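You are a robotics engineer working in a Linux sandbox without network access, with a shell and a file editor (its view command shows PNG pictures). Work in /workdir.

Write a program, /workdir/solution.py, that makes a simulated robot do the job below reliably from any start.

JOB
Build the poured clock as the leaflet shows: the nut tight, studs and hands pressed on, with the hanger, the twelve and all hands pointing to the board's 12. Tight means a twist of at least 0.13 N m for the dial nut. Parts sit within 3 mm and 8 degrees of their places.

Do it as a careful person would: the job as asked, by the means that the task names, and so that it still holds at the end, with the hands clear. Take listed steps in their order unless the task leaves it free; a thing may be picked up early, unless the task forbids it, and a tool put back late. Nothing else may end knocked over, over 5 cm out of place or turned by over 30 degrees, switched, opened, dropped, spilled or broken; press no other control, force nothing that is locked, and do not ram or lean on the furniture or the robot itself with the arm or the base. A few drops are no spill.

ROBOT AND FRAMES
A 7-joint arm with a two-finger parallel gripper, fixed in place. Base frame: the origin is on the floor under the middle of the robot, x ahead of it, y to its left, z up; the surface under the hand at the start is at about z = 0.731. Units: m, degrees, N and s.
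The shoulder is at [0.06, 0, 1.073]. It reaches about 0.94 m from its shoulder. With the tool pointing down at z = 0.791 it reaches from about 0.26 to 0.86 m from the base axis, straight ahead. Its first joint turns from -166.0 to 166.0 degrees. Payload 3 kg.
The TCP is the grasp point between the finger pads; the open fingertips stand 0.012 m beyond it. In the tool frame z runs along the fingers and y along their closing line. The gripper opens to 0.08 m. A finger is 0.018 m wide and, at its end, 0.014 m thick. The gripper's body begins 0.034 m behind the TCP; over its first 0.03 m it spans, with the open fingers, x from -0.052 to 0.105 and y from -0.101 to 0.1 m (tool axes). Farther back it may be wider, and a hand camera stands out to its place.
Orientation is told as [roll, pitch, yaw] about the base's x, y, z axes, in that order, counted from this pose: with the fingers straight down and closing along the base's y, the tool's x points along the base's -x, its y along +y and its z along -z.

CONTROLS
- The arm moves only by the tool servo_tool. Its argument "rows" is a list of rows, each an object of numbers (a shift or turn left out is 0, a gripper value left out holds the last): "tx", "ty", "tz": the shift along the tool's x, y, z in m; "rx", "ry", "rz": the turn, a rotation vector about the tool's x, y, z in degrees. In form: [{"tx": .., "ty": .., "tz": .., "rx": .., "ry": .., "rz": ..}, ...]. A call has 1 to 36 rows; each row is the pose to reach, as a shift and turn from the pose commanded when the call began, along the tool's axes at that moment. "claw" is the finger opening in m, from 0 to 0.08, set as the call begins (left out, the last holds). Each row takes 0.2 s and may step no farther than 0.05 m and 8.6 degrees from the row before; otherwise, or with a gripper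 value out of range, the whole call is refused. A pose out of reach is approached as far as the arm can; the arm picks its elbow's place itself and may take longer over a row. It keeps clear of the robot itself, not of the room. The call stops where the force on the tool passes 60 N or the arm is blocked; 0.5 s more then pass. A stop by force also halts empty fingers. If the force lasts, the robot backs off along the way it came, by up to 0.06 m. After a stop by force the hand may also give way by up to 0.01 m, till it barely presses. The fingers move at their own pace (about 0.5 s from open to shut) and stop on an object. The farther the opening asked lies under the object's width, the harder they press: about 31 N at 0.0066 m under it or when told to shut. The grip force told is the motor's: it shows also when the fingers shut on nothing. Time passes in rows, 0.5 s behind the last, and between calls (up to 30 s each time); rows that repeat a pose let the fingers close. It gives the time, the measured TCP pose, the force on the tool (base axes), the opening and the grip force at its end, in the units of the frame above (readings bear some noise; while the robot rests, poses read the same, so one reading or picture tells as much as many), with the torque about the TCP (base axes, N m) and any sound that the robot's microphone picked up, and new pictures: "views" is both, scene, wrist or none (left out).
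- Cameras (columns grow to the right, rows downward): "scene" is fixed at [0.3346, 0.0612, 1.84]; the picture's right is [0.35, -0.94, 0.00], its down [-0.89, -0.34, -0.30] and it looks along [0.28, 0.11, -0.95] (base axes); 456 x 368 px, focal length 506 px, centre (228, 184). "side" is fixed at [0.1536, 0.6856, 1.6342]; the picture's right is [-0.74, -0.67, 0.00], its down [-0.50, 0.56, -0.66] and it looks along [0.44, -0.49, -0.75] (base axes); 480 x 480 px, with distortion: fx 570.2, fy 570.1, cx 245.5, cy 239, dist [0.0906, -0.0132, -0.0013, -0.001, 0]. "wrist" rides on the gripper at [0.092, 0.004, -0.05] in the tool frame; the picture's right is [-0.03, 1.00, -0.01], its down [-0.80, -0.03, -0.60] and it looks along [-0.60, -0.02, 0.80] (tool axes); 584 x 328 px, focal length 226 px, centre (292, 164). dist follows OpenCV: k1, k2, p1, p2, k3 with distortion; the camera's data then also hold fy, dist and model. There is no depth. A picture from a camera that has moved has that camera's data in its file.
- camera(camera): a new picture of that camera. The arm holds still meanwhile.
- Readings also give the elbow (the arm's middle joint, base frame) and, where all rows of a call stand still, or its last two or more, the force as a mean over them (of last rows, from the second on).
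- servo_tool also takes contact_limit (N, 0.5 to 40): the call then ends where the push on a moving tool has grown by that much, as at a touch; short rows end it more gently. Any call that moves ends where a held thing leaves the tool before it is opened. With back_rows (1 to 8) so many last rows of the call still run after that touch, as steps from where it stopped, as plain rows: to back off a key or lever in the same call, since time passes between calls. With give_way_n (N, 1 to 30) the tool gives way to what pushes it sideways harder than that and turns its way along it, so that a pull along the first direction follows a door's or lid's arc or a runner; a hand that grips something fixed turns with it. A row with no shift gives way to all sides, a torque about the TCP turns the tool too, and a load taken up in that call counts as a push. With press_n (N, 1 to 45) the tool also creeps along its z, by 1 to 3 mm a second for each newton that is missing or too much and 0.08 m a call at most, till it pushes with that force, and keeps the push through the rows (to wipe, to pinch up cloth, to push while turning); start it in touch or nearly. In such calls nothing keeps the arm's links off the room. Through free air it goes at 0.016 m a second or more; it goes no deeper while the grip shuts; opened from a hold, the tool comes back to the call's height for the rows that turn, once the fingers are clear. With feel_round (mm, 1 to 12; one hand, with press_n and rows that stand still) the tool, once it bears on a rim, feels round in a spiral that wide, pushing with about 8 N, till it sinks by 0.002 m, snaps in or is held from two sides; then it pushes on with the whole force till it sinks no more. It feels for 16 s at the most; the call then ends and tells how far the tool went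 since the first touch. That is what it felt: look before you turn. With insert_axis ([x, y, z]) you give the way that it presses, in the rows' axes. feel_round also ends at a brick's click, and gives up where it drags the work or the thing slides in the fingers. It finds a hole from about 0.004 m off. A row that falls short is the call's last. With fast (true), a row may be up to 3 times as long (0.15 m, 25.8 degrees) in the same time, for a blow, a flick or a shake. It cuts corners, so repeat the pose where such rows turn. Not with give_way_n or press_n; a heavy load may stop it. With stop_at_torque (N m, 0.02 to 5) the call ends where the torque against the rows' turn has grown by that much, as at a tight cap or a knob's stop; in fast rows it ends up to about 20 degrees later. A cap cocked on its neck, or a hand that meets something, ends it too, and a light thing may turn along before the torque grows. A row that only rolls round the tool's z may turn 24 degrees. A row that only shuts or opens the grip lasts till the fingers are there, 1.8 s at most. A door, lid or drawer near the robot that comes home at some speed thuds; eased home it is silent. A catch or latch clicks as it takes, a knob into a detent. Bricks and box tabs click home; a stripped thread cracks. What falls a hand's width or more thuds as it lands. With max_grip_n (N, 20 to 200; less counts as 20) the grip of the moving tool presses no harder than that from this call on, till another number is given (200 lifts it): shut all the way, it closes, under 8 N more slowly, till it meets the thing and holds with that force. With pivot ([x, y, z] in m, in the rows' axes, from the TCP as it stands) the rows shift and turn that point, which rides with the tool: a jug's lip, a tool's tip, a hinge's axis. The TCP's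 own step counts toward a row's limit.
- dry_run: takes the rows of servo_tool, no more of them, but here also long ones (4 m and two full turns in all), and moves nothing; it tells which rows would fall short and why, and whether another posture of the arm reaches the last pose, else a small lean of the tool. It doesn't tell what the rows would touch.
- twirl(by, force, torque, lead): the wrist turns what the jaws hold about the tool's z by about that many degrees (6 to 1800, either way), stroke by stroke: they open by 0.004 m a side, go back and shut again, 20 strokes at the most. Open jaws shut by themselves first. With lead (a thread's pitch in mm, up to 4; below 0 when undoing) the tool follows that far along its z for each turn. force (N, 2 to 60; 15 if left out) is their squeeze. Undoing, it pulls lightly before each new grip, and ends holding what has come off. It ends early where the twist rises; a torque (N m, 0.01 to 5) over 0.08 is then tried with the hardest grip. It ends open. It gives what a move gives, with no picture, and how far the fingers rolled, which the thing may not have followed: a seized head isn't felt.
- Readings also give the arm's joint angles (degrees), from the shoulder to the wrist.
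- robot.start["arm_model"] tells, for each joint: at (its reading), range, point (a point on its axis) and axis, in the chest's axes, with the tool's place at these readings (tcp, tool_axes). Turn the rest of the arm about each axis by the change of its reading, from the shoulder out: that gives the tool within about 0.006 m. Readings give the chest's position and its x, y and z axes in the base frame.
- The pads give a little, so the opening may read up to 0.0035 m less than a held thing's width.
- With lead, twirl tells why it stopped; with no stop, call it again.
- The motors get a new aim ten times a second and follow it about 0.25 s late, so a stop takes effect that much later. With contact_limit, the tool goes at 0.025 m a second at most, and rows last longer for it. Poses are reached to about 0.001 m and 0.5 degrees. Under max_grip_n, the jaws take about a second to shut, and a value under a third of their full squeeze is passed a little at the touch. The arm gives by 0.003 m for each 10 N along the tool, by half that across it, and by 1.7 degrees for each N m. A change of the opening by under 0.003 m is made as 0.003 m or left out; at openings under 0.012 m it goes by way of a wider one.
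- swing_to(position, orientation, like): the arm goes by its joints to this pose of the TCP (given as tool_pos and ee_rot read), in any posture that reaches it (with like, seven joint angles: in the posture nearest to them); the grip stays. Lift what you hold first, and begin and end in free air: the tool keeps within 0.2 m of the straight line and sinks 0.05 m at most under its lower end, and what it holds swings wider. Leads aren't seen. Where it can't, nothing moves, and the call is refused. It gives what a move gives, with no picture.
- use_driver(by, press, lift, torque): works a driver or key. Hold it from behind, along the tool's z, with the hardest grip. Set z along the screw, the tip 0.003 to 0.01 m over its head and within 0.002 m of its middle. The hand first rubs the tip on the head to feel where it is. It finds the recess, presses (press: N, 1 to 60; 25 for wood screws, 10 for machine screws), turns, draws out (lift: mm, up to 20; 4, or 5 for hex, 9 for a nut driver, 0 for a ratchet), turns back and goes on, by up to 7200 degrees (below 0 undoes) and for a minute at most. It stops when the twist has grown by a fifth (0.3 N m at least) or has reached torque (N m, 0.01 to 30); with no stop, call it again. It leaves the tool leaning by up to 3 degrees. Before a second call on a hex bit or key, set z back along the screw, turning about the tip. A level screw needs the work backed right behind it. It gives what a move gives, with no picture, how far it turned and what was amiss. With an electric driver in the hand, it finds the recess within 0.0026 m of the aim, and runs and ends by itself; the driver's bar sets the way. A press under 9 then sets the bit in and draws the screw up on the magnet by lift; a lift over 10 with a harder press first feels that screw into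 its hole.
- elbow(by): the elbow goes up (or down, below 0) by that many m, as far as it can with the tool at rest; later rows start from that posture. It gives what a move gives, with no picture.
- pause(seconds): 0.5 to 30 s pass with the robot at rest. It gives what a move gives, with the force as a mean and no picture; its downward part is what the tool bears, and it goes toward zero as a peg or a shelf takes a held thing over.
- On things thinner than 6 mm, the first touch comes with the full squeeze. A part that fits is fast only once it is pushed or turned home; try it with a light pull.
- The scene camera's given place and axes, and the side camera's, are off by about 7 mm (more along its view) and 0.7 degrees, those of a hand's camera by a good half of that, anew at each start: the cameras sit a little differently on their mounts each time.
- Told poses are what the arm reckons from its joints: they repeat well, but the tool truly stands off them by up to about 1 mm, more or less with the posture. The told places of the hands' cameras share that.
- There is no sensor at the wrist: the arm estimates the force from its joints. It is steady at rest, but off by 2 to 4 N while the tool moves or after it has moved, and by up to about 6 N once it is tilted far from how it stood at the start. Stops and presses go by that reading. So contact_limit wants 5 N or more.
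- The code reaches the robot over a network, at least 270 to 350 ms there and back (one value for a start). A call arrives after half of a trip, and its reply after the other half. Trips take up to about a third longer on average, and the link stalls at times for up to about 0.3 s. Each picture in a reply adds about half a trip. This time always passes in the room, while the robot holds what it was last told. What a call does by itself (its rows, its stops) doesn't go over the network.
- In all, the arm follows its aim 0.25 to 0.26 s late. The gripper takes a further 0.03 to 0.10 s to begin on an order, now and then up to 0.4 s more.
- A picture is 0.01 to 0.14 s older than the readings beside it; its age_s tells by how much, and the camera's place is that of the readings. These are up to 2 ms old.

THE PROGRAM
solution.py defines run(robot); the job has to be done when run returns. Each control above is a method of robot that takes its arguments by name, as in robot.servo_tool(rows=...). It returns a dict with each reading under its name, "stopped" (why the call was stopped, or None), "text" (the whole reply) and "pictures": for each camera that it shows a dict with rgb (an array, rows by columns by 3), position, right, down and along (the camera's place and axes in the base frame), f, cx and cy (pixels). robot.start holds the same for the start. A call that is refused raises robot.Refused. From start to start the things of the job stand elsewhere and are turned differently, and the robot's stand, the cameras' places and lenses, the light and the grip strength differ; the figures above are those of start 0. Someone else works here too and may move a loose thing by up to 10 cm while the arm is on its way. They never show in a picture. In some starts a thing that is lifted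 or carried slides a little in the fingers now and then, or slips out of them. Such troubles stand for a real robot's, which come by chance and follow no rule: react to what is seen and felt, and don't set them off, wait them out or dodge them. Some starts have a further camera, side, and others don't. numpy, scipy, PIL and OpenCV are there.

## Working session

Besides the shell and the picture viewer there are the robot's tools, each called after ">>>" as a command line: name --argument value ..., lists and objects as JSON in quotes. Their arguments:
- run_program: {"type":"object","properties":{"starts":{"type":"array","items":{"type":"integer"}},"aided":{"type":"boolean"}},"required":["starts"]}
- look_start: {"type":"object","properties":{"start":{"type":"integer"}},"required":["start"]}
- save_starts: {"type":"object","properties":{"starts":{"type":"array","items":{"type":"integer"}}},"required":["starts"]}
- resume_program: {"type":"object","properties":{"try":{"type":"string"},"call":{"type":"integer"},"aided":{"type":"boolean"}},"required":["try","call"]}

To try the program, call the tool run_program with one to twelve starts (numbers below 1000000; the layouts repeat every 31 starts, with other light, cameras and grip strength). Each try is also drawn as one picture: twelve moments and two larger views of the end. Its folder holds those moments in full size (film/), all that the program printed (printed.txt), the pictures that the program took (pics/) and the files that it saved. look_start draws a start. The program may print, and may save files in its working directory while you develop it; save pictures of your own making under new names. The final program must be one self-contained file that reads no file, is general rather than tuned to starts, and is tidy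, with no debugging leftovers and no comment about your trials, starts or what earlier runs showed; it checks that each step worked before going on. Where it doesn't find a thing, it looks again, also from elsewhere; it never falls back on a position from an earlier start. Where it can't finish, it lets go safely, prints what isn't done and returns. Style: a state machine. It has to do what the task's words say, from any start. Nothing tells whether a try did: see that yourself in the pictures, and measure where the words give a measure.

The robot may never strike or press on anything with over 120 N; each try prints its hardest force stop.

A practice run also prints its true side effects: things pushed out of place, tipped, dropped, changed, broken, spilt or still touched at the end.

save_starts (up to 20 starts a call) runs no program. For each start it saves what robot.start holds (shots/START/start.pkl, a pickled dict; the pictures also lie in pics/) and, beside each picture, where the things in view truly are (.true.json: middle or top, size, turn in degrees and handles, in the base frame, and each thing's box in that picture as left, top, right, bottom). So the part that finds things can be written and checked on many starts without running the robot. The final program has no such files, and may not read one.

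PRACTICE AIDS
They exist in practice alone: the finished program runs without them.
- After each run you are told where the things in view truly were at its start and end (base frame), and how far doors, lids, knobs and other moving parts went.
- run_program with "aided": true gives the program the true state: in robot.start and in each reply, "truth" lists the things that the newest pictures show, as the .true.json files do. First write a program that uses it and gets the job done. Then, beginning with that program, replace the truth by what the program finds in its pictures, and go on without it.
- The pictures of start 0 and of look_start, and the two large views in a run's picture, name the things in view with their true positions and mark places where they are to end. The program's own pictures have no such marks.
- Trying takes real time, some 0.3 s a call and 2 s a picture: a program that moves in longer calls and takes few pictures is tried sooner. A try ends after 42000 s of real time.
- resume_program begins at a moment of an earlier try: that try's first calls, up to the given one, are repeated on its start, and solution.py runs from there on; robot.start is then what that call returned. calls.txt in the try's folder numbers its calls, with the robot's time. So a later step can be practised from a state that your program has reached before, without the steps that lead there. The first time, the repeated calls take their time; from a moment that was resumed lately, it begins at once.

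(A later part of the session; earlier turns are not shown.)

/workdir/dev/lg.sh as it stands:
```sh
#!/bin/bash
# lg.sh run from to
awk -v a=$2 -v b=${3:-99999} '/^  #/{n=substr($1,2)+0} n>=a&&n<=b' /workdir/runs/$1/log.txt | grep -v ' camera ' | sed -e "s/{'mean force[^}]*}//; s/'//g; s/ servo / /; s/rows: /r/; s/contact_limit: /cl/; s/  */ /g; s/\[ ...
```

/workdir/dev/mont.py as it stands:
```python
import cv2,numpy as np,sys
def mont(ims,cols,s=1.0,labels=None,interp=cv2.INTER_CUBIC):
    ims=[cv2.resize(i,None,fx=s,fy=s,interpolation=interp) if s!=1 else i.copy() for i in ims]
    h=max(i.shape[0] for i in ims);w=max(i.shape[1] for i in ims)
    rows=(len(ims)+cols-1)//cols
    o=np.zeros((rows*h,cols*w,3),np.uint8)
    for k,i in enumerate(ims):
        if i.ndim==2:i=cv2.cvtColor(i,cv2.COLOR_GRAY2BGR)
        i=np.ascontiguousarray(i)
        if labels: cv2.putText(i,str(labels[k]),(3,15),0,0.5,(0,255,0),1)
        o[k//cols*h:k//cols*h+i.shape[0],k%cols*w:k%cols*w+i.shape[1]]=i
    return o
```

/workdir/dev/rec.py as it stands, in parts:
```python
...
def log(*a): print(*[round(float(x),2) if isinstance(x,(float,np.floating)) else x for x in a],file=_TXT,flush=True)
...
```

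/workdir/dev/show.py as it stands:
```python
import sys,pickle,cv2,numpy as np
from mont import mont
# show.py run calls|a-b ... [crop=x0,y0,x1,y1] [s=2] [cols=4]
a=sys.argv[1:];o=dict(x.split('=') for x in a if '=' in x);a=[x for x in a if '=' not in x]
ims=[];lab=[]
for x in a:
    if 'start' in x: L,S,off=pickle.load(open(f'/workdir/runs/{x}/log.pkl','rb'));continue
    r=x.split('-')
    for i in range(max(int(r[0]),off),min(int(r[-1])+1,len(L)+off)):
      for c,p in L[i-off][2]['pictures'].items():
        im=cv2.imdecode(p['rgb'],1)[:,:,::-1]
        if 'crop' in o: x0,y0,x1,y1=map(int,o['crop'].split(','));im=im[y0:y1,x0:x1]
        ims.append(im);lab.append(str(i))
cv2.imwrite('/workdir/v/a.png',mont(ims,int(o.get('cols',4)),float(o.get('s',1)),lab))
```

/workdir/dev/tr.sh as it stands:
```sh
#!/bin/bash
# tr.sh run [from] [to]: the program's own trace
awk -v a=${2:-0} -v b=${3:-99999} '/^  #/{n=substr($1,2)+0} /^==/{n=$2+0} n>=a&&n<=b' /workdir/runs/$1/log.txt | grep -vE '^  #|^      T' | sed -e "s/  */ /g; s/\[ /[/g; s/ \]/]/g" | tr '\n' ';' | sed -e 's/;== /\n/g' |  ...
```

```bash
cd /workdir && cat > dev/tt.sh <<'E'
#!/bin/bash
# tt.sh run from to pattern: truth changes with the call numbers
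awk -v a=$2 -v b=$3 -v p="$4" '/^  #/{n=substr($1,2)+0} n>=a&&n<=b&&/^      T/&&$0~p{print "#" n,$0}' /workdir/runs/$1/log.txt | sed -e 's/  */ /g; s/T \(poured \)\?\(clock \)\?\(hour s\)\?//; s/\[ /[/g; s/ \]/]/g; s/ tilt 0//; s/ z \[.*//; s/ washer//' | tr '\n' ';'; echo
E
chmod +x dev/tt.sh; dev/tr.sh 024_start0 0 9999 900 | grep -E 'check|screw|press|lay'; dev/tt.sh 024_start0 180 270 'face|stud' | cut -c1-1500; echo; dev/tr.sh 024_start6 0 9999 500 | grep -E 'check|screw|face|lower'; dev/tt.sh 024_start6 75 130 'face|movem|hanger|rubber'
```

```text
30 hanger : check; sight 0.91 [-0.1 0. -0.1] -0.01 shaft 0.89 [-0.1 -0. 0.]; check 0.91 0.88 [0.3 0.2 -0.2] 4.9
57 rubber washer : check; sight 0.91 [-0.1 0. -0.1] 0.01 shaft 0.9 [0.1 0.3 0.]; check 0.6 0.86 [-0.3 -0.3 -0.1] 0.0
74 face : lay face; scene 0.84; face in hand 0.89 [-4.9 0.2 0.] 0.58 5.8; face down [3.2 -3.9 -0.4] [0.9 5.6 0.6]
87 face : check; sight 0.98 [-0.1 -0.1 70.2] 0.32 shaft 0.81 [0.1 0.1 0.]; check 0.98 0.98 [-0. -0.3 -0.3] 0.32
111 brass washer : check; sight 0.98 [-0.1 -0.3 70.4] 0.3 shaft 0.86 [-0. -0.1 0.]; check 0.93 0.81 [-0.5 0.1 0.1] 0.0
133 dial nut : screw; stroke 280 0 0.07 [1.7 -0.9 0.6]; stroke 560 0 0.07 [0.6 0.8 1.]; stroke 840 0 0.01 [1.6 -0.3 -1.]; stroke 1120 0 0.13 [0.4 0.2 0.4]; stroke 1400 0 0.04 [0.4 -1.6 -0.4]; stroke 1680 0 0.06 [1.5 0.3 -1.1]; stroke 1960 0 -0.03 [1.4 0.1 -0.2]; stroke 2056 1 0.01 [0.7 -0.5 -0.4]; stroke 2196 0 -0.03 [1.9 -0.2 0.4]; stroke 2335 0 -0.03 [2.1 -0.6 -1.6]; stroke 2375 1 -0.08 [2.2 1.1 1.2]; stroke 2385 2 -0.1 [1.9 -0.5 0.3]; stroke 2525 0 0.21 [0.4 0.1 0.2]; stroke 2571 1 -0.05 [1.9 0.4 -0.1]; stroke 2582 2 -0.03 [0.2 1. -1.7]; stroke 2590 3 -0.01 [0.9 2.2 0.7]
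210 dial nut : check; sight 0.98 [-0.4 0.1 70.3] -8.69 shaft 0.88 [0. -0. 0.]; check 0.92 0.75 [-0.3 -0.2 0.1] 0.0
233 stud at 12 : press stud; p 0.0 [0. 0. 0.]; p -1.1 [-0.4 -0.1 -0.2]; p -1.6 [-0.1 0.1 2.7]; p -1.8 [-2.2 0. 5.1]; p -2.0 [-1.4 -0.1 6.1]; p -2.1 [-2.3 -0.5 7.9]; p -2.1 [-3.8 -0.8 11.4]; p -2.2 [-0.7 -1.4 12.3]; p -2.2 [-2.7 -0.5 15.7]; p -2.2 [-3.4 -0.5 17.6]; p -2.2 [-1.1 -1.2 20.1]; p -2.2 [-2.4 0. 21.8]; p -2.3 [-3.1 -1.7 25.2]; p -2.3 [-1.4 0.6 26.3]; p -2.3 [-2. -1. 29.4]; p -2.3 [-2.8 -1.2 31.3]; p -2.3 [-4.2 -1.7 34.9]; p -2.3 [-1.9 -0.8 35.8]; p -2.4 [-3.2 -1. 39.2]; p -2.4 [-0.9 -0.2 40.2]; p -2.4 [-2.1 -0.5 43.4]; p -2.4 [-2.8 -0.5 45.3]; p -2.5 [-4.2 -1. 48.7]; TROUBLE press stud it does not snap home
#182 face [-0.4 0.4 72.8] yaw -8;#187 face [-0.4 0.4 72.8] yaw -7;#195 face [-0.4 0.4 72.8] yaw -10;#200 face [-0.4 0.4 72.8] yaw -8;#203 face [-0.4 0.4 72.8] yaw -9;#227 tud [-135.2 -179.8 41.2] yaw 10;#228 tud [69.4 -9.5 102.3] yaw 10;#229 tud [70.3 -10.1 96.] yaw 10;#230 tud [69.4 -9.5 93.9] yaw 10;#231 tud [70.3 -10.1 91.8] yaw 10;#233 tud [70.3 -10.1 80.2] yaw 10;#243 face [-0.4 0.4 73.9] yaw -9;#245 face [-0.4 0.4 72.8] yaw -9;

28 hanger : lower; lowered [-0.1 -0. 4.1] 0.08 [-0.9 1.2 1.1] 
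31 hanger : check; sight 0.91 [0.1 0. 0.] -0.01 shaft 0.88 [-0. 0. 0.]; check 0.9 0.89 [-0. 0.5 -0.] 1.12
56 rubber washer : lower; lowered [0.3 -0.1 1.8] -0.2 [-1.3 1.8 1.] 
59 rubber washer : check; sight 0.91 [-0.2 0.1 -0.] 0.0 shaft 0.95 [-0. -0.1 0.]; check 0.64 0.86 [-0.3 0.2 -0.6] 0.0
63 face : find; examine 1.02 0.99 [24.5 -270.6 55.6] -10.5
65 face : turn face
70 face : find; examine 1.04 0.97 [26.1 -268. 55.5] 27.27
73 face : turn face
73 face : grip face
78 face : lay face; scene 0.35; face in hand 0.07 [-0.5 2.9 0.] -0.07 5.8; face down [0.1 -0.1 -0.2] [-1. -2.6 1.7]
90 face : check; sight 0.99 [0.4 -0.9 70.2] 0.08 shaft 0.84 [0. -0.4 0.]; check 1.06 0.98 [0.6 -0.1 -0.3] 0.08
94 face : next step
111 brass washer : lower; lowered [-0.3 0.1 3.] -0.16 [0.2 0.8 1.8] 
114 brass washer : check; sight 0.97 [0.4 -0.4 70.2] 0.08 shaft 0.8 [-0.2 -0.2 0.]; check 0.93 0.82 [-0.2 0.2 0.3] 0.0
135 dial nut : lower; lowered [-0.4 0.9 6.] 0.22 [-1. 1.8 3.7] 
136 dial nut : screw; stroke 280 0 0.08 [-0.7 1.8 1.1]; stroke 560 0 0.04 [-0.4 1.8 1.3]; stroke 840 0 0.08 [0.3 1.2 0.9]; stroke 1120 0 0.09 [-1.2 1.7 0.6]; stroke 1401 0 -0.05 [-0.6 1.7 0.1]; stroke 1681 0 0.21 [-1.4 2.3 0.9]; stroke 1688 1 0.03 [0.1 0.6 -0.4]; stroke 1696 2 0.08 [-1.5 1.6 4.]; stroke 1701 3 0.02 [-1. 1.1 5.6]
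181 dial nut : check; sight 0.45 [-0.2 1.1 70.5] 12.48 shaft 0.49 [0. 1.4 0.]; TROUBLE check the clock does not look as it should
#76 face [32.3 -275. 68.7] yaw 27 tilt 18;#77 face [29. -270.9 75.9] yaw 27 tilt 25;#78 face [27.5 -271.1 146.] yaw 27 tilt 26;#79 face [-1.5 4.9 125.4] yaw -0 tilt 18;#80 face [-1.5 4.9 121.3] yaw -0 tilt 18;#81 face [-1.5 4.9 118.2] yaw -0 tilt 18;#82 face [-1.5 4.9 117.1] yaw -0 tilt 18;#83 face [-1.5 4.9 116.1] yaw -0 tilt 18;#84 hanger [19.2 2.5 60.5] yaw 2 tilt 3;#84 rubber [0.2 2.1 70.8] yaw -14 tilt 3;#84 face [-0.7 4.3 97.6] yaw -0 tilt 18;#84 movement [0.2 2.1 78.] yaw -0 tilt 3;#85 hanger [20. 1.9 59.4] yaw 2;#85 rubber [0.3 0.7 68.7] yaw -14;#85 face [-1.8 -0.2 88.3] yaw -0 tilt 15;#85 movement [0.3 0.7 77.] yaw 1;#86 face [0.3 0.7 83.1] yaw 1 tilt 10;#87 hanger [19.2 2.5 59.4] yaw 2;#87 rubber [-0.4 1.4 68.7] yaw -14;#87 face [-0.4 1.4 78.] yaw 1 tilt 5;#88 hanger [19.3 1.1 59.4] yaw 2;#88 rubber [0.3 0.7 68.7] yaw -14;#88 face [0.5 -0.8 72.8] yaw 1;#88 movement [-0.3 -0.1 77.] yaw -0;#113 movement [-0.3 -0.1 77.] yaw 1;
```

```bash
cd /workdir && dev/tt.sh 024_start6 135 190 'face|movem|brass|nut' | cut -c1-2600; dev/lg.sh 024_start6 160 172 140 | grep '#'; echo; dev/tt.sh 024_start0 165 210 'face|brass|nut|hanger|rubber' | sed 's/\[[^]]*\]//g' | cut -c1-1500; cd dev; python3 show.py 024_start6 181-186 024_start0 210-215 crop=190,70,390,270 s=1.8
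```

```text
#135 dial nut [0.3 0.7 112.] yaw 11 tilt 1;#136 face [1.1 0. 73.9] yaw 1 tilt 1;#136 brass [0.3 0.7 78.] yaw -4 tilt 1;#136 dial nut [0.3 0.7 87.3] yaw 11 tilt 1;#136 movement [0.3 0.7 78.] yaw -0 tilt 1;#137 face [1.1 0. 72.8] yaw 1;#137 brass [0.3 0.7 77.] yaw -4;#137 dial nut [0.3 0.7 86.2] yaw 11;#137 movement [0.3 0.7 77.] yaw -0;#141 face [0.3 0.7 72.8] yaw -0;#141 brass [-0.4 1.4 77.] yaw -4;#141 dial nut [0.3 0.7 86.2] yaw 91;#141 movement [0.3 0.7 77.] yaw 1;#145 face [0.3 0.7 72.8] yaw 1;#145 brass [0.3 0.7 77.] yaw -4;#145 dial nut [-0.3 -0.1 86.2] yaw 91;#145 movement [-0.3 -0.1 77.] yaw 1;#146 face [0.3 0.7 72.8] yaw -0;#146 brass [-0.4 1.4 77.] yaw -4;#146 dial nut [-0.3 -0.1 85.2] yaw 171;#146 movement [-0.3 -0.1 77.] yaw -0;#147 brass [-1.1 0.6 77.] yaw -4;#150 brass [-0.4 1.4 77.] yaw -4;#150 dial nut [-0.3 -0.1 85.2] yaw 172;#151 brass [-0.4 1.4 77.] yaw -5;#151 dial nut [0.3 0.7 84.2] yaw -108;#151 movement [0.3 0.7 77.] yaw -0;#155 brass [-0.3 -0.1 77.] yaw -6;#155 dial nut [-0.3 -0.1 84.2] yaw -109;#155 movement [-0.3 -0.1 77.] yaw 1;#156 face [0.3 0.7 72.8] yaw -1;#156 brass [0.3 0.7 77.] yaw -7;#156 dial nut [0.3 0.7 83.1] yaw -29;#156 movement [0.3 0.7 77.] yaw -0;#160 face [-0.3 -0.1 72.8] yaw -1;#160 brass [-0.3 -0.1 77.] yaw -6;#160 dial nut [-0.3 -0.1 84.2] yaw -29;#160 movement [-0.3 -0.1 77.] yaw 1;#161 face [0.3 0.7 73.9] yaw -1;#161 brass [-0.3 -0.1 77.] yaw -7;#161 dial nut [-0.3 -0.1 83.1] yaw 51;#161 movement [-0.3 -0.1 77.] yaw -0;#162 face [-0.3 -0.1 72.8] yaw -1;#165 brass [-0.3 -0.1 77.] yaw -6;#166 face [0.3 0.7 72.8] yaw -1;#166 brass [-0.3 -0.1 77.] yaw -7;#166 dial nut [0.3 0.7 82.1] yaw 131;#166 movement [0.3 0.7 77.] yaw -0;#170 face [1.8 0.8 75.9] yaw -0 tilt 3;#170 brass [-0.3 -0.1 79.] yaw -16 tilt 53;#170 dial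 nut [0.9 2.9 86.2] yaw 120 tilt 7;#170 movement [0.2 2.1 80.] yaw -0 tilt 5;#171 face [2.5 1.6 75.9] yaw -0 tilt 2;#171 brass [-0.4 1.4 79.] yaw -23 tilt 50;#171 dial nut [0.1 3.6 85.2] yaw 115 tilt 8;#171 movement [0.9 2.9 80.] yaw 1 tilt 6;#172 face [2.5 1.6 77.] yaw -1 tilt 3;#172 brass [-0.4 1.4 79.] yaw -27 tilt 53;#172 dial nut [0.7 4.4 86.2] yaw 110 tilt 11;#173 face [2.5 1.6 75.9] yaw 1 tilt 3;#173 brass [-1.1 0.6 79.] yaw -26 tilt 55;#173 dial nut [0.7 4.4 86.2] yaw 110 tilt 12;#173 movement [0.2 2.1 80.] yaw -0 tilt 6;#174 face [1.8 0.8 75.9] yaw 1 tilt 2;#174 brass [-1.8 -0.2 78.] yaw -24 tilt 51;#174 dial nut [0.2 2.1 85.2] yaw 112 tilt 7;#174 minute hand [38.3 280.3 17.2] yaw 14;#174 movement [-0.4 1.4 80.] yaw 1 tilt 5;#175 brass [-1.1 0.6 78.] yaw -24 tilt 50;#175 dial nut [-0.6 2.8 85
 #160 328s {r1, claw: 0.0} [0.2 -0.5 92.6] [0.1 -0.2 -186.6] F [-2.5, 1.2, 1.1] o 16.2 44.1 
 #161 332s {r14, stop_at_torque: 0.25} [-0.2 0.2 91.8] [0. 0.1 -106.5] F [-0.6, 1.7, 0.1] o 16.2 44.0 
 #162 333s {r1, claw: 0.028} [-0.4 -0.2 91.7] [0. 0.1 -106.4] F [-0.9, 0.9, 0.0] o 28.2 0.2 
 #163 338s {r21} [-0.2 -0.5 92.4] [0.1 0. 37.3] F [-0.4, 0.8, 0.5] o 28.2 0.2 
 #164 344s {r21} [-0.4 0.1 91.8] [-0.1 -0.1 -186.1] F [-0.4, 0.8, 1.3] o 28.2 0.1 
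 #165 345s {r1, claw: 0.0} [-0.4 0.1 91.8] [-0.1 -0.1 -186.2] F [-0.4, 0.9, 1.3] o 16.3 44.1 
 #166 349s {r14, stop_at_torque: 0.25} [-0.4 -0.2 91.1] [-0.1 -0.1 -106.5] F [-1.4, 2.3, 0.9] o 16.3 43.8 
 #167 350s {r1, claw: 0.028} [-0.4 -0.3 91. ] [-0.1 -0.1 -106.5] F [-1.5, 1.7, 0.6] o 28.3 0.1 
 #168 355s {r21} [-0.5 0.1 91.8] [0.1 0.1 37.1] F [-1.5, 0.9, 1.0] o 28.3 0.1 
 #169 360s {r21} [-0.5 0. 91. ] [0. -0.1 -186.2] F [-0.7, 1.6, 0.9] o 28.3 0.1 
 #170 364s {r1, claw: 0.0} [1.1 2.4 94. ] [0.2 -0.1 -186. ] F [-4.0, 5.6, 4.5] o 17.1 43.9 
 #171 365s {r14, stop_at_torque: 0.25} [-0.2 3. 92.9] [-0.5 -0.1 -193.4] F [0.1, 0.6, -0.4] o 17.3 44.0 stopped in row 2: the torque grew by
 #172 366s {r1, claw: 0.028} [0. 2.7 94.1] [-0.5 0. -193.3] F [-0.1, 0.3, 3.0] o 28.2 0.0 

#168 rubber  yaw -18;#168 face  yaw -3;#168 brass  yaw -8;#168 dial nut  yaw 33;#172 rubber  yaw -18;#173 rubber  yaw -19;#173 face  yaw -4;#173 brass  yaw -9;#173 dial nut  yaw -64;#174 rubber  yaw -19;#176 face  yaw -4;#176 brass  yaw -9;#177 hanger  yaw -0;#177 rubber  yaw -21;#177 face  yaw -6;#177 brass  yaw -12;#177 dial nut  yaw 156;#178 dial nut  yaw 156;#181 hanger  yaw -0;#181 brass  yaw -13;#181 dial nut  yaw 157;#182 hanger  yaw -1;#182 rubber  yaw -23;#182 face  yaw -8;#182 brass  yaw -15;#182 dial nut  yaw 18;#186 rubber  yaw -22;#186 dial nut  yaw 18;#187 hanger  yaw -0;#187 rubber  yaw -21;#187 face  yaw -7;#187 brass  yaw -14;#187 dial nut  yaw -18;#190 rubber  yaw -22;#190 dial nut  yaw -18;#191 dial nut  yaw -30;#194 hanger  yaw -1;#194 dial nut  yaw -31;#195 hanger  yaw -2;#195 rubber  yaw -24;#195 face  yaw -10;#195 brass  yaw -17;#195 dial nut  yaw -68;#199 dial nut  yaw -68;#200 hanger  yaw -1;#200 rubber  yaw -23;#200 face  yaw -8;#200 brass  yaw -16;#203 hanger  yaw -1;#203 face  yaw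 -9;#203 dial nut  yaw -69;#204 hanger  yaw -1;#204 dial nut  yaw -70;#207 dial nut  yaw -71;#208 dial nut  yaw -72;
```

View /workdir/v/a.png

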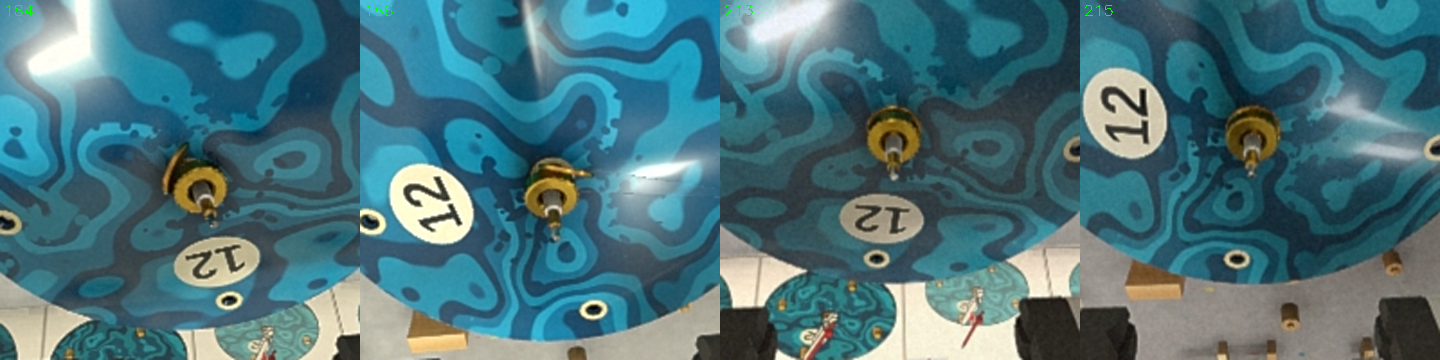

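```bash
cd /workdir && dev/tr.sh 024_start0 10 32; dev/tt.sh 024_start0 14 34 'hanger'; dev/lg.sh 024_start0 18 29 120 | grep '#' | cut -d' ' -f1,3-; dev/tt.sh 024_start0 56 168 'face|hanger' | sed 's/\[[^]]*\]//g; s/  yaw//g' | cut -c1-900; dev/lg.sh 024_start0 173 177 120 | grep '#'
```

```text
 calibrated 0.94 0.95 [2. -0.4 4.9]
10 hanger : find; examine 1.05 0.93 [69.3 160.2 26.3] 0.07
12 hanger : grip; before grip 0.99 [0.1 -0.1 0.1] 176.0; hold [9.7 -0. 11.2] -0.96 31.4; in hand 0.82 [-0.2 0.1 0.] 0.23
22 hanger : carry; in hand 0.64 [-0.3 0.1 0.] -0.45
27 hanger : lower; lowered [0. -0.1 2.8] -0.0 [1.8 -0.1 0.9] 
28 hanger : let go
30 hanger : check;

#22 hanger [88.8 160.7 45.4] yaw -0;#23 hanger [19. 0.2 112.9] yaw -0;#24 hanger [19.9 -0.4 107.6] yaw -0;#25 hanger [19.9 -0.4 104.5] yaw -0;#26 hanger [19. 0.2 103.4] yaw -0;#28 hanger [19. 0.2 62.3] yaw -0;#29 hanger [20. 2. 59.1] yaw 5;
 37s {r1} [80.6 160. 41.9] [-0.2 4.2 0.1] F [0.8, 0.1, -0.1] o 36.0 0.0 
 38s {r2, cl8.0} [80.5 160.2 37.3] [-0.2 4.2 0.1] F [0.7, 0.1, 0.9] o 36.0 0.1 
 40s {r1, claw: 0.0} [80.5 160.2 37.4] [-0.2 4.2 0.1] F [0.9, 0.1, 1.0] o 21.8 31.4 
 42s {r3} [80.5 160.3 63.4] [-0.2 4.2 0.1] F [0.8, 0.0, -0.8] o 21.8 30.6 
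 44s {r7} [11. -0.2 131.1] [-0.2 4.2 0.1] F [0.4, 0.3, -0.2] o 21.8 30.3 
 45s {r1} [11.6 -0.1 125.2] [-0.2 4.2 0.1] F [0.5, -0.3, 0.1] o 21.8 30.6 
 46s {r1} [11.4 -0.1 122.7] [-0.2 4.2 0.1] F [0.7, 0.5, -0.2] o 21.8 30.8 
 47s {r1} [11. -0.2 121.1] [-0.2 4.2 0.1] F [0.6, 0.3, -0.5] o 21.8 31.4 
 51s {r13, cl6} [11. -0.1 80.4] [-0.2 4.2 0. ] F [1.8, -0.1, 0.9] o 21.8 30.5 
 53s {r1, claw: 0.032} [10.9 -0. 80.4] [-0.2 4.2 0. ] F [1.8, -0.1, 1.0] o 31.6 0.1 
#65 face 4;#66 face 27;#67 face 27;#72 face 27 tilt 19;#73 face 26 tilt 26;#74 face 26 tilt 26;#75 face -0 tilt 18;#76 face -0 tilt 18;#77 face -0 tilt 18;#78 face -0 tilt 18;#79 face -0 tilt 18;#80 face -0 tilt 18;#81 face -0 tilt 18;#82 face -0 tilt 15;#83 face -0 tilt 10;#84 face -0 tilt 5;#85 face 1;#137 face -0;#138 hanger 4;#138 face -1;#139 face -0;#142 face -0;#143 face -1;#152 hanger 4;#152 face -1;#153 face -1;#158 hanger 3;#158 face -2;#163 hanger 2;#163 face -3;#168 face -3;
 #173 354s {r14, stop_at_torque: 0.25} [-0.1 0. 91. ] [0. 0. 78.3] F [0.7, -0.5, -0.4] o 16.0 30.5 stopped in row 6: the
 #174 355s {r1, claw: 0.028} [-0.1 0. 91.1] [0. -0.1 78.3] F [1.1, -0.3, -0.9] o 28.2 0.1 
 #175 359s {r15} [0.1 -0.1 90.9] [-0.3 0. -185.4] F [1.9, 0.7, -0.9] o 28.2 0.1 
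 #176 360s {r1, claw: 0.0} [0.2 0.1 91. ] [-0.3 0. -185.5] F [2.3, -0.1, -0.8] o 16.0 31.4 
 #177 363s {r7, stop_at_torque: 0.25} [-0.4 -0.1 91.1] [0. -0.2 34.5] F [1.9, -0.2, 0.4] o 15.6 30.6 
```

```bash
cd /workdir; ls; ls src dev; wc -l src/*; cat src/10_* src/20_*
```

```text
__pycache__
dev
pics
runs
shots
solution.py
src
start0
v
dev:
base0.py
cal4.pkl
e1.py
e2.py
e3.py
e3a.py
e4.py
e5.py
ed.py
fit1.py
fit2.py
fit3.py
fit4.py
fit5.py
geo.py
lg.sh
lib.py
linkage.py
mk.sh
mkstate.py
mont.py
ortho.py
rec.py
replay.py
replay_old.py
res.py
show.py
src_ctx2
state.py
t1.py
t2.py
t3.py
t4.py
t5.py
t6.py
t7.py
t8.py
t9.py
t_board.py
tab.py
tr.sh
truth.py
tt.sh
x1.py

src:
10_geometry.py
20_kit.py
30_vision.py
40_arm.py
45_room.py
50_calibrate.py
60_bench.py
70_face.py
80_job.py
85_states.py
  147 src/10_geometry.py
  165 src/20_kit.py
  190 src/30_vision.py
  140 src/40_arm.py
   53 src/45_room.py
   77 src/50_calibrate.py
  111 src/60_bench.py
   83 src/70_face.py
   73 src/80_job.py
  258 src/85_states.py
 1297 total
"""Builds the poured clock on its work board, in the order of the leaflet.

A state machine (see STATES at the end) finds the board, calibrates the hand camera and
then takes each part through find, grip, carry, fit and check. Lengths are in mm and
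angles in degrees. The kit's measures are those of its drawing; the size of the kit on
the table is measured and applied as one factor.
"""
from collections import Counter
from dataclasses import dataclass

import cv2
import numpy as np
from scipy.spatial.transform import Rotation

UP = np.array([0.0, 0.0, 1.0])
FINGERS_DOWN = np.diag([-1.0, 1.0, -1.0])


class Trouble(Exception):
    """A step cannot be completed."""


# ---------------------------------------------------------------- geometry

def turn(vector):
    return Rotation.from_rotvec(vector, degrees=True).as_matrix()


def turn_z(angle):
    c, s = np.cos(np.radians(angle)), np.sin(np.radians(angle))
    return np.array([[c, -s, 0.0], [s, c, 0.0], [0.0, 0.0, 1.0]])


def turn_vector(matrix):
    return Rotation.from_matrix(matrix).as_rotvec(degrees=True)


def wrap(angle):
    return (angle + 180.0) % 360.0 - 180.0


def bearing(vector):
    return float(np.degrees(np.arctan2(vector[1], vector[0])))


def length(vector):
    return float(np.linalg.norm(vector))


class Pose:
    """A rigid placement: axes R and origin p."""

    def __init__(self, p=(0, 0, 0), R=None):
        self.p = np.array(p, float)
        self.R = np.eye(3) if R is None else R

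    def __matmul__(self, other):
        return Pose(self(other.p), self.R @ other.R)

    def __call__(self, points):
        return np.asarray(points, float) @ self.R.T + self.p

    def inverse(self):
        return Pose(-self.R.T @ self.p, self.R.T)

    def shifted(self, shift):
        return Pose(self.p + shift, self.R)

    def raised(self, height):
        return self.shifted(UP * height)

    def nudged(self, change):
        """Shifted by change[:3] and turned by change[3:6], along its own axes."""
        return self @ Pose(change[:3], turn(change[3:6]))

    @property
    def yaw(self):
        return bearing(self.R[:, 0])

    @property
    def tilt(self):
        return float(np.degrees(np.arccos(np.clip(self.R[2, 2], -1, 1))))


def tool_axes(heading, lean=0.0):
    """Fingers down, the camera looking along heading; lean swings the fingers that way."""
    return turn_z(heading) @ turn([0, -lean, 0]) @ FINGERS_DOWN


class Board:
    """The work board: origin under the shaft, x towards its 12, drawing measures times size."""

    def __init__(self, pose, size):
        self.pose, self.size = pose, size

    def at(self, x, y, z):
        return self.pose(np.array([x, y, z]) * self.size)

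    def place(self, x, y, z, yaw=0.0):
        return Pose(self.at(x, y, z), self.pose.R @ turn_z(yaw))

    def local(self, points):
        return self.pose.inverse()(points) / self.size

    def tool(self, x, y, z, heading=0.0, lean=0.0):
        return Pose(self.at(x, y, z), tool_axes(self.pose.yaw + heading, lean))


# Outlines are arrays of samples: a point and the edge's direction there.

def line(a, b, count):
    a, b = np.array(a, float), np.array(b, float)
    along = (np.arange(count)[:, None] + 0.7) / (count + 0.4)
    return np.c_[a + (b - a) * along, np.tile((b - a) / length(b - a), (count, 1))]


def chain(corners, z, spacing):
    return np.vstack([line([*a, z], [*b, z], max(2, round(length(np.subtract(a, b)) / spacing)))
                      for a, b in zip(corners, corners[1:])])


def rectangle(x0, x1, y0, y1, z, spacing):
    return chain([(x0, y0), (x1, y0), (x1, y1), (x0, y1), (x0, y0)], z, spacing)


def arc(centre, radius, count, middle=0.0, span=360.0):
    angle = np.radians(middle + span * ((np.arange(count) + 0.5) / count - 0.5))
    c, s, zero = np.cos(angle), np.sin(angle), np.zeros(count)
    return np.c_[np.array(centre) + radius * np.c_[c, s, zero], -s, c, zero]


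def flanks(centre, radius, z0, z1, eye, count):
    """The two sides of an upright cylinder as seen from eye."""
    to_eye = eye[:2] - centre
    spread = np.degrees(np.arccos(min(1.0, radius / max(length(to_eye), 1e-6))))
    feet = [centre + radius * turn_z(bearing(to_eye) + side * spread)[:2, 0] for side in (1, -1)]
    return np.vstack([line([*foot, z0], [*foot, z1], count) for foot in feet])


def placed(outline, pose, size=1.0):
    return np.c_[pose(outline[:, :3] * size), outline[:, 3:] @ pose.R.T]


def seen_from(view, shape, pose, size):
    """The edges of shape, standing at pose, that the view's camera sees."""
    return placed(shape(pose.inverse()(view.camera.p) / size), pose, size)


# ---------------------------------------------------------------- the kit's drawing

TABLE_Z, MOVEMENT_TOP, POST_TOP, SHAFT_TIP = -16.0, 66.4, 70.4, 104.0
POSTS = [np.array([x, y]) for x in (52.0, -52.0) for y in (52.0, -52.0)]
STAND, STAND_RADIUS, STAND_TOP = np.array([31.0, -270.0]), 36.0, 55.8
FACE_RADIUS, FACE_THICKNESS, STUD_CIRCLE, TWELVE_LABEL = 90.0, 6.0, 71.0, 46.0
FACE_TOP = POST_TOP + FACE_THICKNESS
THREAD_TOP, THREAD_PITCH, NUT_TRAVEL = 83.6, 1.0, 6.0
TIGHT = 0.25  # N m: the 0.13 asked for, and room for the noise of the arm's torque reading
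SHAFT_SECTIONS = [(4.0, MOVEMENT_TOP, THREAD_TOP), (2.8, THREAD_TOP, 91.7), (1.8, 91.7, 99), (1.1, 99, SHAFT_TIP)]


def nest_shape(eye):
    edges = [chain([(35, 35), (-35, 35), (-35, -35), (35, -35)], 58.8, 7),
             chain([(25.1, 0), (14, 5.2), (14, -5.2), (25.1, 0)], MOVEMENT_TOP, 2.5)]
    for post in POSTS:
        edges += [arc([*post, POST_TOP], 5.9, 16), flanks(post, 5.9, 30, 70, eye, 5)]
    return np.vstack(edges)


def board_shape(eye):
    return np.vstack([rectangle(-190, 150, -430, 430, 0, 16), rectangle(-146, -124, -340, -160, 12, 7),
                      rectangle(-28, 28, -28, 28, MOVEMENT_TOP, 6),
                      *[arc([*post, POST_TOP], 6, 6) for post in POSTS]])


def shaft_shape(foot):
    """The shaft's sides above the height foot."""
    bare = [(radius, max(low, foot), high) for radius, low, high in SHAFT_SECTIONS if high > foot + 1]
    return lambda eye: np.vstack([flanks(np.zeros(2), radius, low, high, eye, int(high - low) + 1)
                                  for radius, low, high in bare])


def ring_shape(radius, bore, height):
    def shape(eye):
        near = bearing(eye)
        edges = [arc([0, 0, height], radius, 22, near + 180, 180), arc([0, 0, 0], radius, 22, near, 180),
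                 arc([0, 0, height], bore, 10, near, 180)]
        if height > 4:
            edges += [flanks(np.zeros(2), radius, 0, height, eye, 3),
                      arc([0, 0, height], bore, 10, near + 180, 180)]
        return np.vstack(edges)
    return shape


def stud_shape(eye):
    near = bearing(eye)
    return np.vstack([arc([0, 0, 10.8], 4.8, 8, near + 180, 110), arc([0, 0, 0], 6, 12, near, 180),
                      arc([0, 0, 9.6], 6, 2, near + 105, 30), arc([0, 0, 9.6], 6, 2, near - 105, 30),
                      flanks(np.zeros(2), 6, 0, 9.6, eye, 5)])


def hanger_shape(eye):
    edges = [rectangle(-12, 31, -12, 12, 1.5, 2.5), arc([0, 0, 1.5], 4.5, 16)]
    tab = chain([(31, 12), (50, 12), (50, -12), (31, -12)], -14, 3)
    through = tab[:, :3] + (eye - tab[:, :3]) * (15.5 / max(eye[2] + 14, 16))
    hidden = (through[:, 0] < 32) & (np.abs(through[:, 1]) < 13)
    tab[hidden, :3] = np.nan
    return np.vstack(edges + [tab])


def hand_shape(hub, hub_top, half_width, tip, bore):
    def shape(eye):
        blade = 2.7
        tail = blade * np.clip(0.5 + (eye[0] + 18) / 20, 0, 1)
        edges = [arc([0, 0, hub_top], hub, 26, bearing(eye) + 180, 220),
                 chain([(hub + 4, half_width), (tip - 10, half_width), (tip, 0),
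                        (tip - 10, -half_width), (hub + 4, -half_width)], blade, 2.5),
                 line([-18, half_width, tail], [-18, -half_width, tail], 5)]
        edges += [line([-hub - 2, y, blade], [-18, y, blade], 4) for y in (half_width, -half_width)]
        if bore:
            edges.append(arc([0, 0, hub_top], bore, 14))
        return np.vstack(edges)
    return shape


def face_shape(eye):
    near, top = bearing(eye), FACE_THICKNESS
    outside = length(eye[:2]) > FACE_RADIUS
    label = arc([0, 0, 0], 1, 30) * [15.1, 18.2, 0, 15.1 / 17, 18.2 / 17, 0] + [TWELVE_LABEL, 0, top, 0, 0, 0]
    span = 2 * np.degrees(np.arccos(FACE_RADIUS / length(eye[:2]))) if outside else 0.0
    rim = arc([0, 0, top], FACE_RADIUS - 0.2, 60, near)
    rim[np.abs(np.linspace(-177, 177, 60)) < span / 2, 2] = 0
    rings = [arc(turn_z(hour * 30) @ [STUD_CIRCLE, 0, top], 6.1, 12) for hour in (0, 3, 6, 9)]
    return np.vstack([rim, label, *rings])


def finger_shape(opening):
    """The edges of both pads that face the hand camera, in the tool's frame."""
    edges = []
    for side in (1, -1):
        inner, seam, outer = (side * (opening / 2 + y) for y in (1.5, 9.4, 14.35))
        edges += [line([8.7, inner, 10], [8.7, seam, 10], 8), line([8.7, seam, 10], [8.7, seam, -5.5], 12),
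                  line([8.7, outer, 10], [8.7, outer, -5.5], 8), line([-8.4, inner, -5.5], [-8.4, seam, -5.5], 8)]
    return np.vstack(edges)


@dataclass(eq=False)
class Kind:
    """A kind of part. Its frame has the origin under its hole, x the way it points."""
    shape: object
    colour: str
    patches: list       # points of its top that show its colour
    discs: list         # (x, radius) of discs that cover it
    rests: list         # (x, y) of the board's rests for it
    rest_z: float
    height: float
    width: float        # between the jaws
    grip: tuple         # (x, z) of the fingertips when it is gripped
    pointed: bool = False


def round_patches(radius, z):
    return list(arc([0, 0, z], radius, 10)[:, :3])


def hand_kind(hub, hub_top, half_width, tip, bore, colour, rests):
    return Kind(hand_shape(hub, hub_top, half_width, tip, bore), colour,
                [(x, 0, 2.7) for x in (-15, -12, *np.linspace(14, tip - 8, 8))],
                [(0, hub), *[(x, half_width + 1) for x in np.arange(-14, tip, 7)]],
                rests, 14.1, hub_top, 2 * hub, (0, 0.8), True)


PEGS = [(-20, 160), (-20, 220), (-95, 160)]
HAND_RESTS = [(-112, 280), (18, 280), (-52, 350)]
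HANGER = Kind(hanger_shape, "steel", [(x, y, 1.5) for x in (-8, 8, 17, 26) for y in (-8, 8)],
              [(0, 15), (19, 15), (38, 15)], [(72, 160)], 26.3, 1.5, 24, (10, -2), True)
RUBBER = Kind(ring_shape(12, 4.5, 2.4), "black", round_patches(8.5, 2.4), [(0, 12)], PEGS, 16, 2.4, 24, (0, -2))
FACE = Kind(face_shape, "teal", round_patches(80, 6) + round_patches(22, 6), [(0, FACE_RADIUS)],
            [tuple(STAND)], STAND_TOP, FACE_THICKNESS, FACE_THICKNESS, (0, 0), True)
BRASS = Kind(ring_shape(10, 4.5, 1.6), "brass", round_patches(7.5, 1.6), [(0, 10)],
             PEGS[1:] + PEGS[:1], 16, 1.6, 20, (0, -2))
NUT = Kind(ring_shape(9, 4.5, 6.4), "brass", round_patches(7, 6.4), [(0, 9)], PEGS[::-1], 12, 6.4, 18, (0, 0.5))
STUD = Kind(stud_shape, "brass", round_patches(3, 10.8), [(0, 6)],
            [(-135, -179.5 - 47 * i) for i in range(4)], 12, 10.8, 12, (0, 2.5))
HOUR = hand_kind(7.7, 6.2, 5, 46, 4.1, "white", HAND_RESTS)
MINUTE = hand_kind(6.8, 6.2, 4, 74, 3.3, "white", HAND_RESTS[1:] + HAND_RESTS[:1])
SECOND = hand_kind(5.5, 8.2, 2, 77.5, 0, "red", HAND_RESTS[::-1])


@dataclass(eq=False)
class Step:
    """A step of the leaflet."""
    name: str
    kind: Kind
    seat_z: float       # the part's underside when it is home
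    fixing: str         # the state that follows once the part has been lowered
    hour: int = 0       # for a stud, its place on the face

    @property
    def rests(self):
        first = self.hour // 3 % 4
        return self.kind.rests[first:] + self.kind.rests[:first]


LEAFLET = [Step("hanger", HANGER, MOVEMENT_TOP, "let go"),
           Step("rubber washer", RUBBER, 68.0, "let go"),
           Step("face", FACE, POST_TOP, "let go"),
           Step("brass washer", BRASS, FACE_TOP, "let go"),
           Step("dial nut", NUT, 77.6, "screw"),
           *[Step(f"stud at {hour}", STUD, FACE_TOP, "press stud", hour) for hour in (12, 3, 6, 9)],
           Step("hour hand", HOUR, 86.0, "press hand"),
           Step("minute hand", MINUTE, 92.8, "press hand"),
           Step("second hand", SECOND, 100.0, "press hand")]
```

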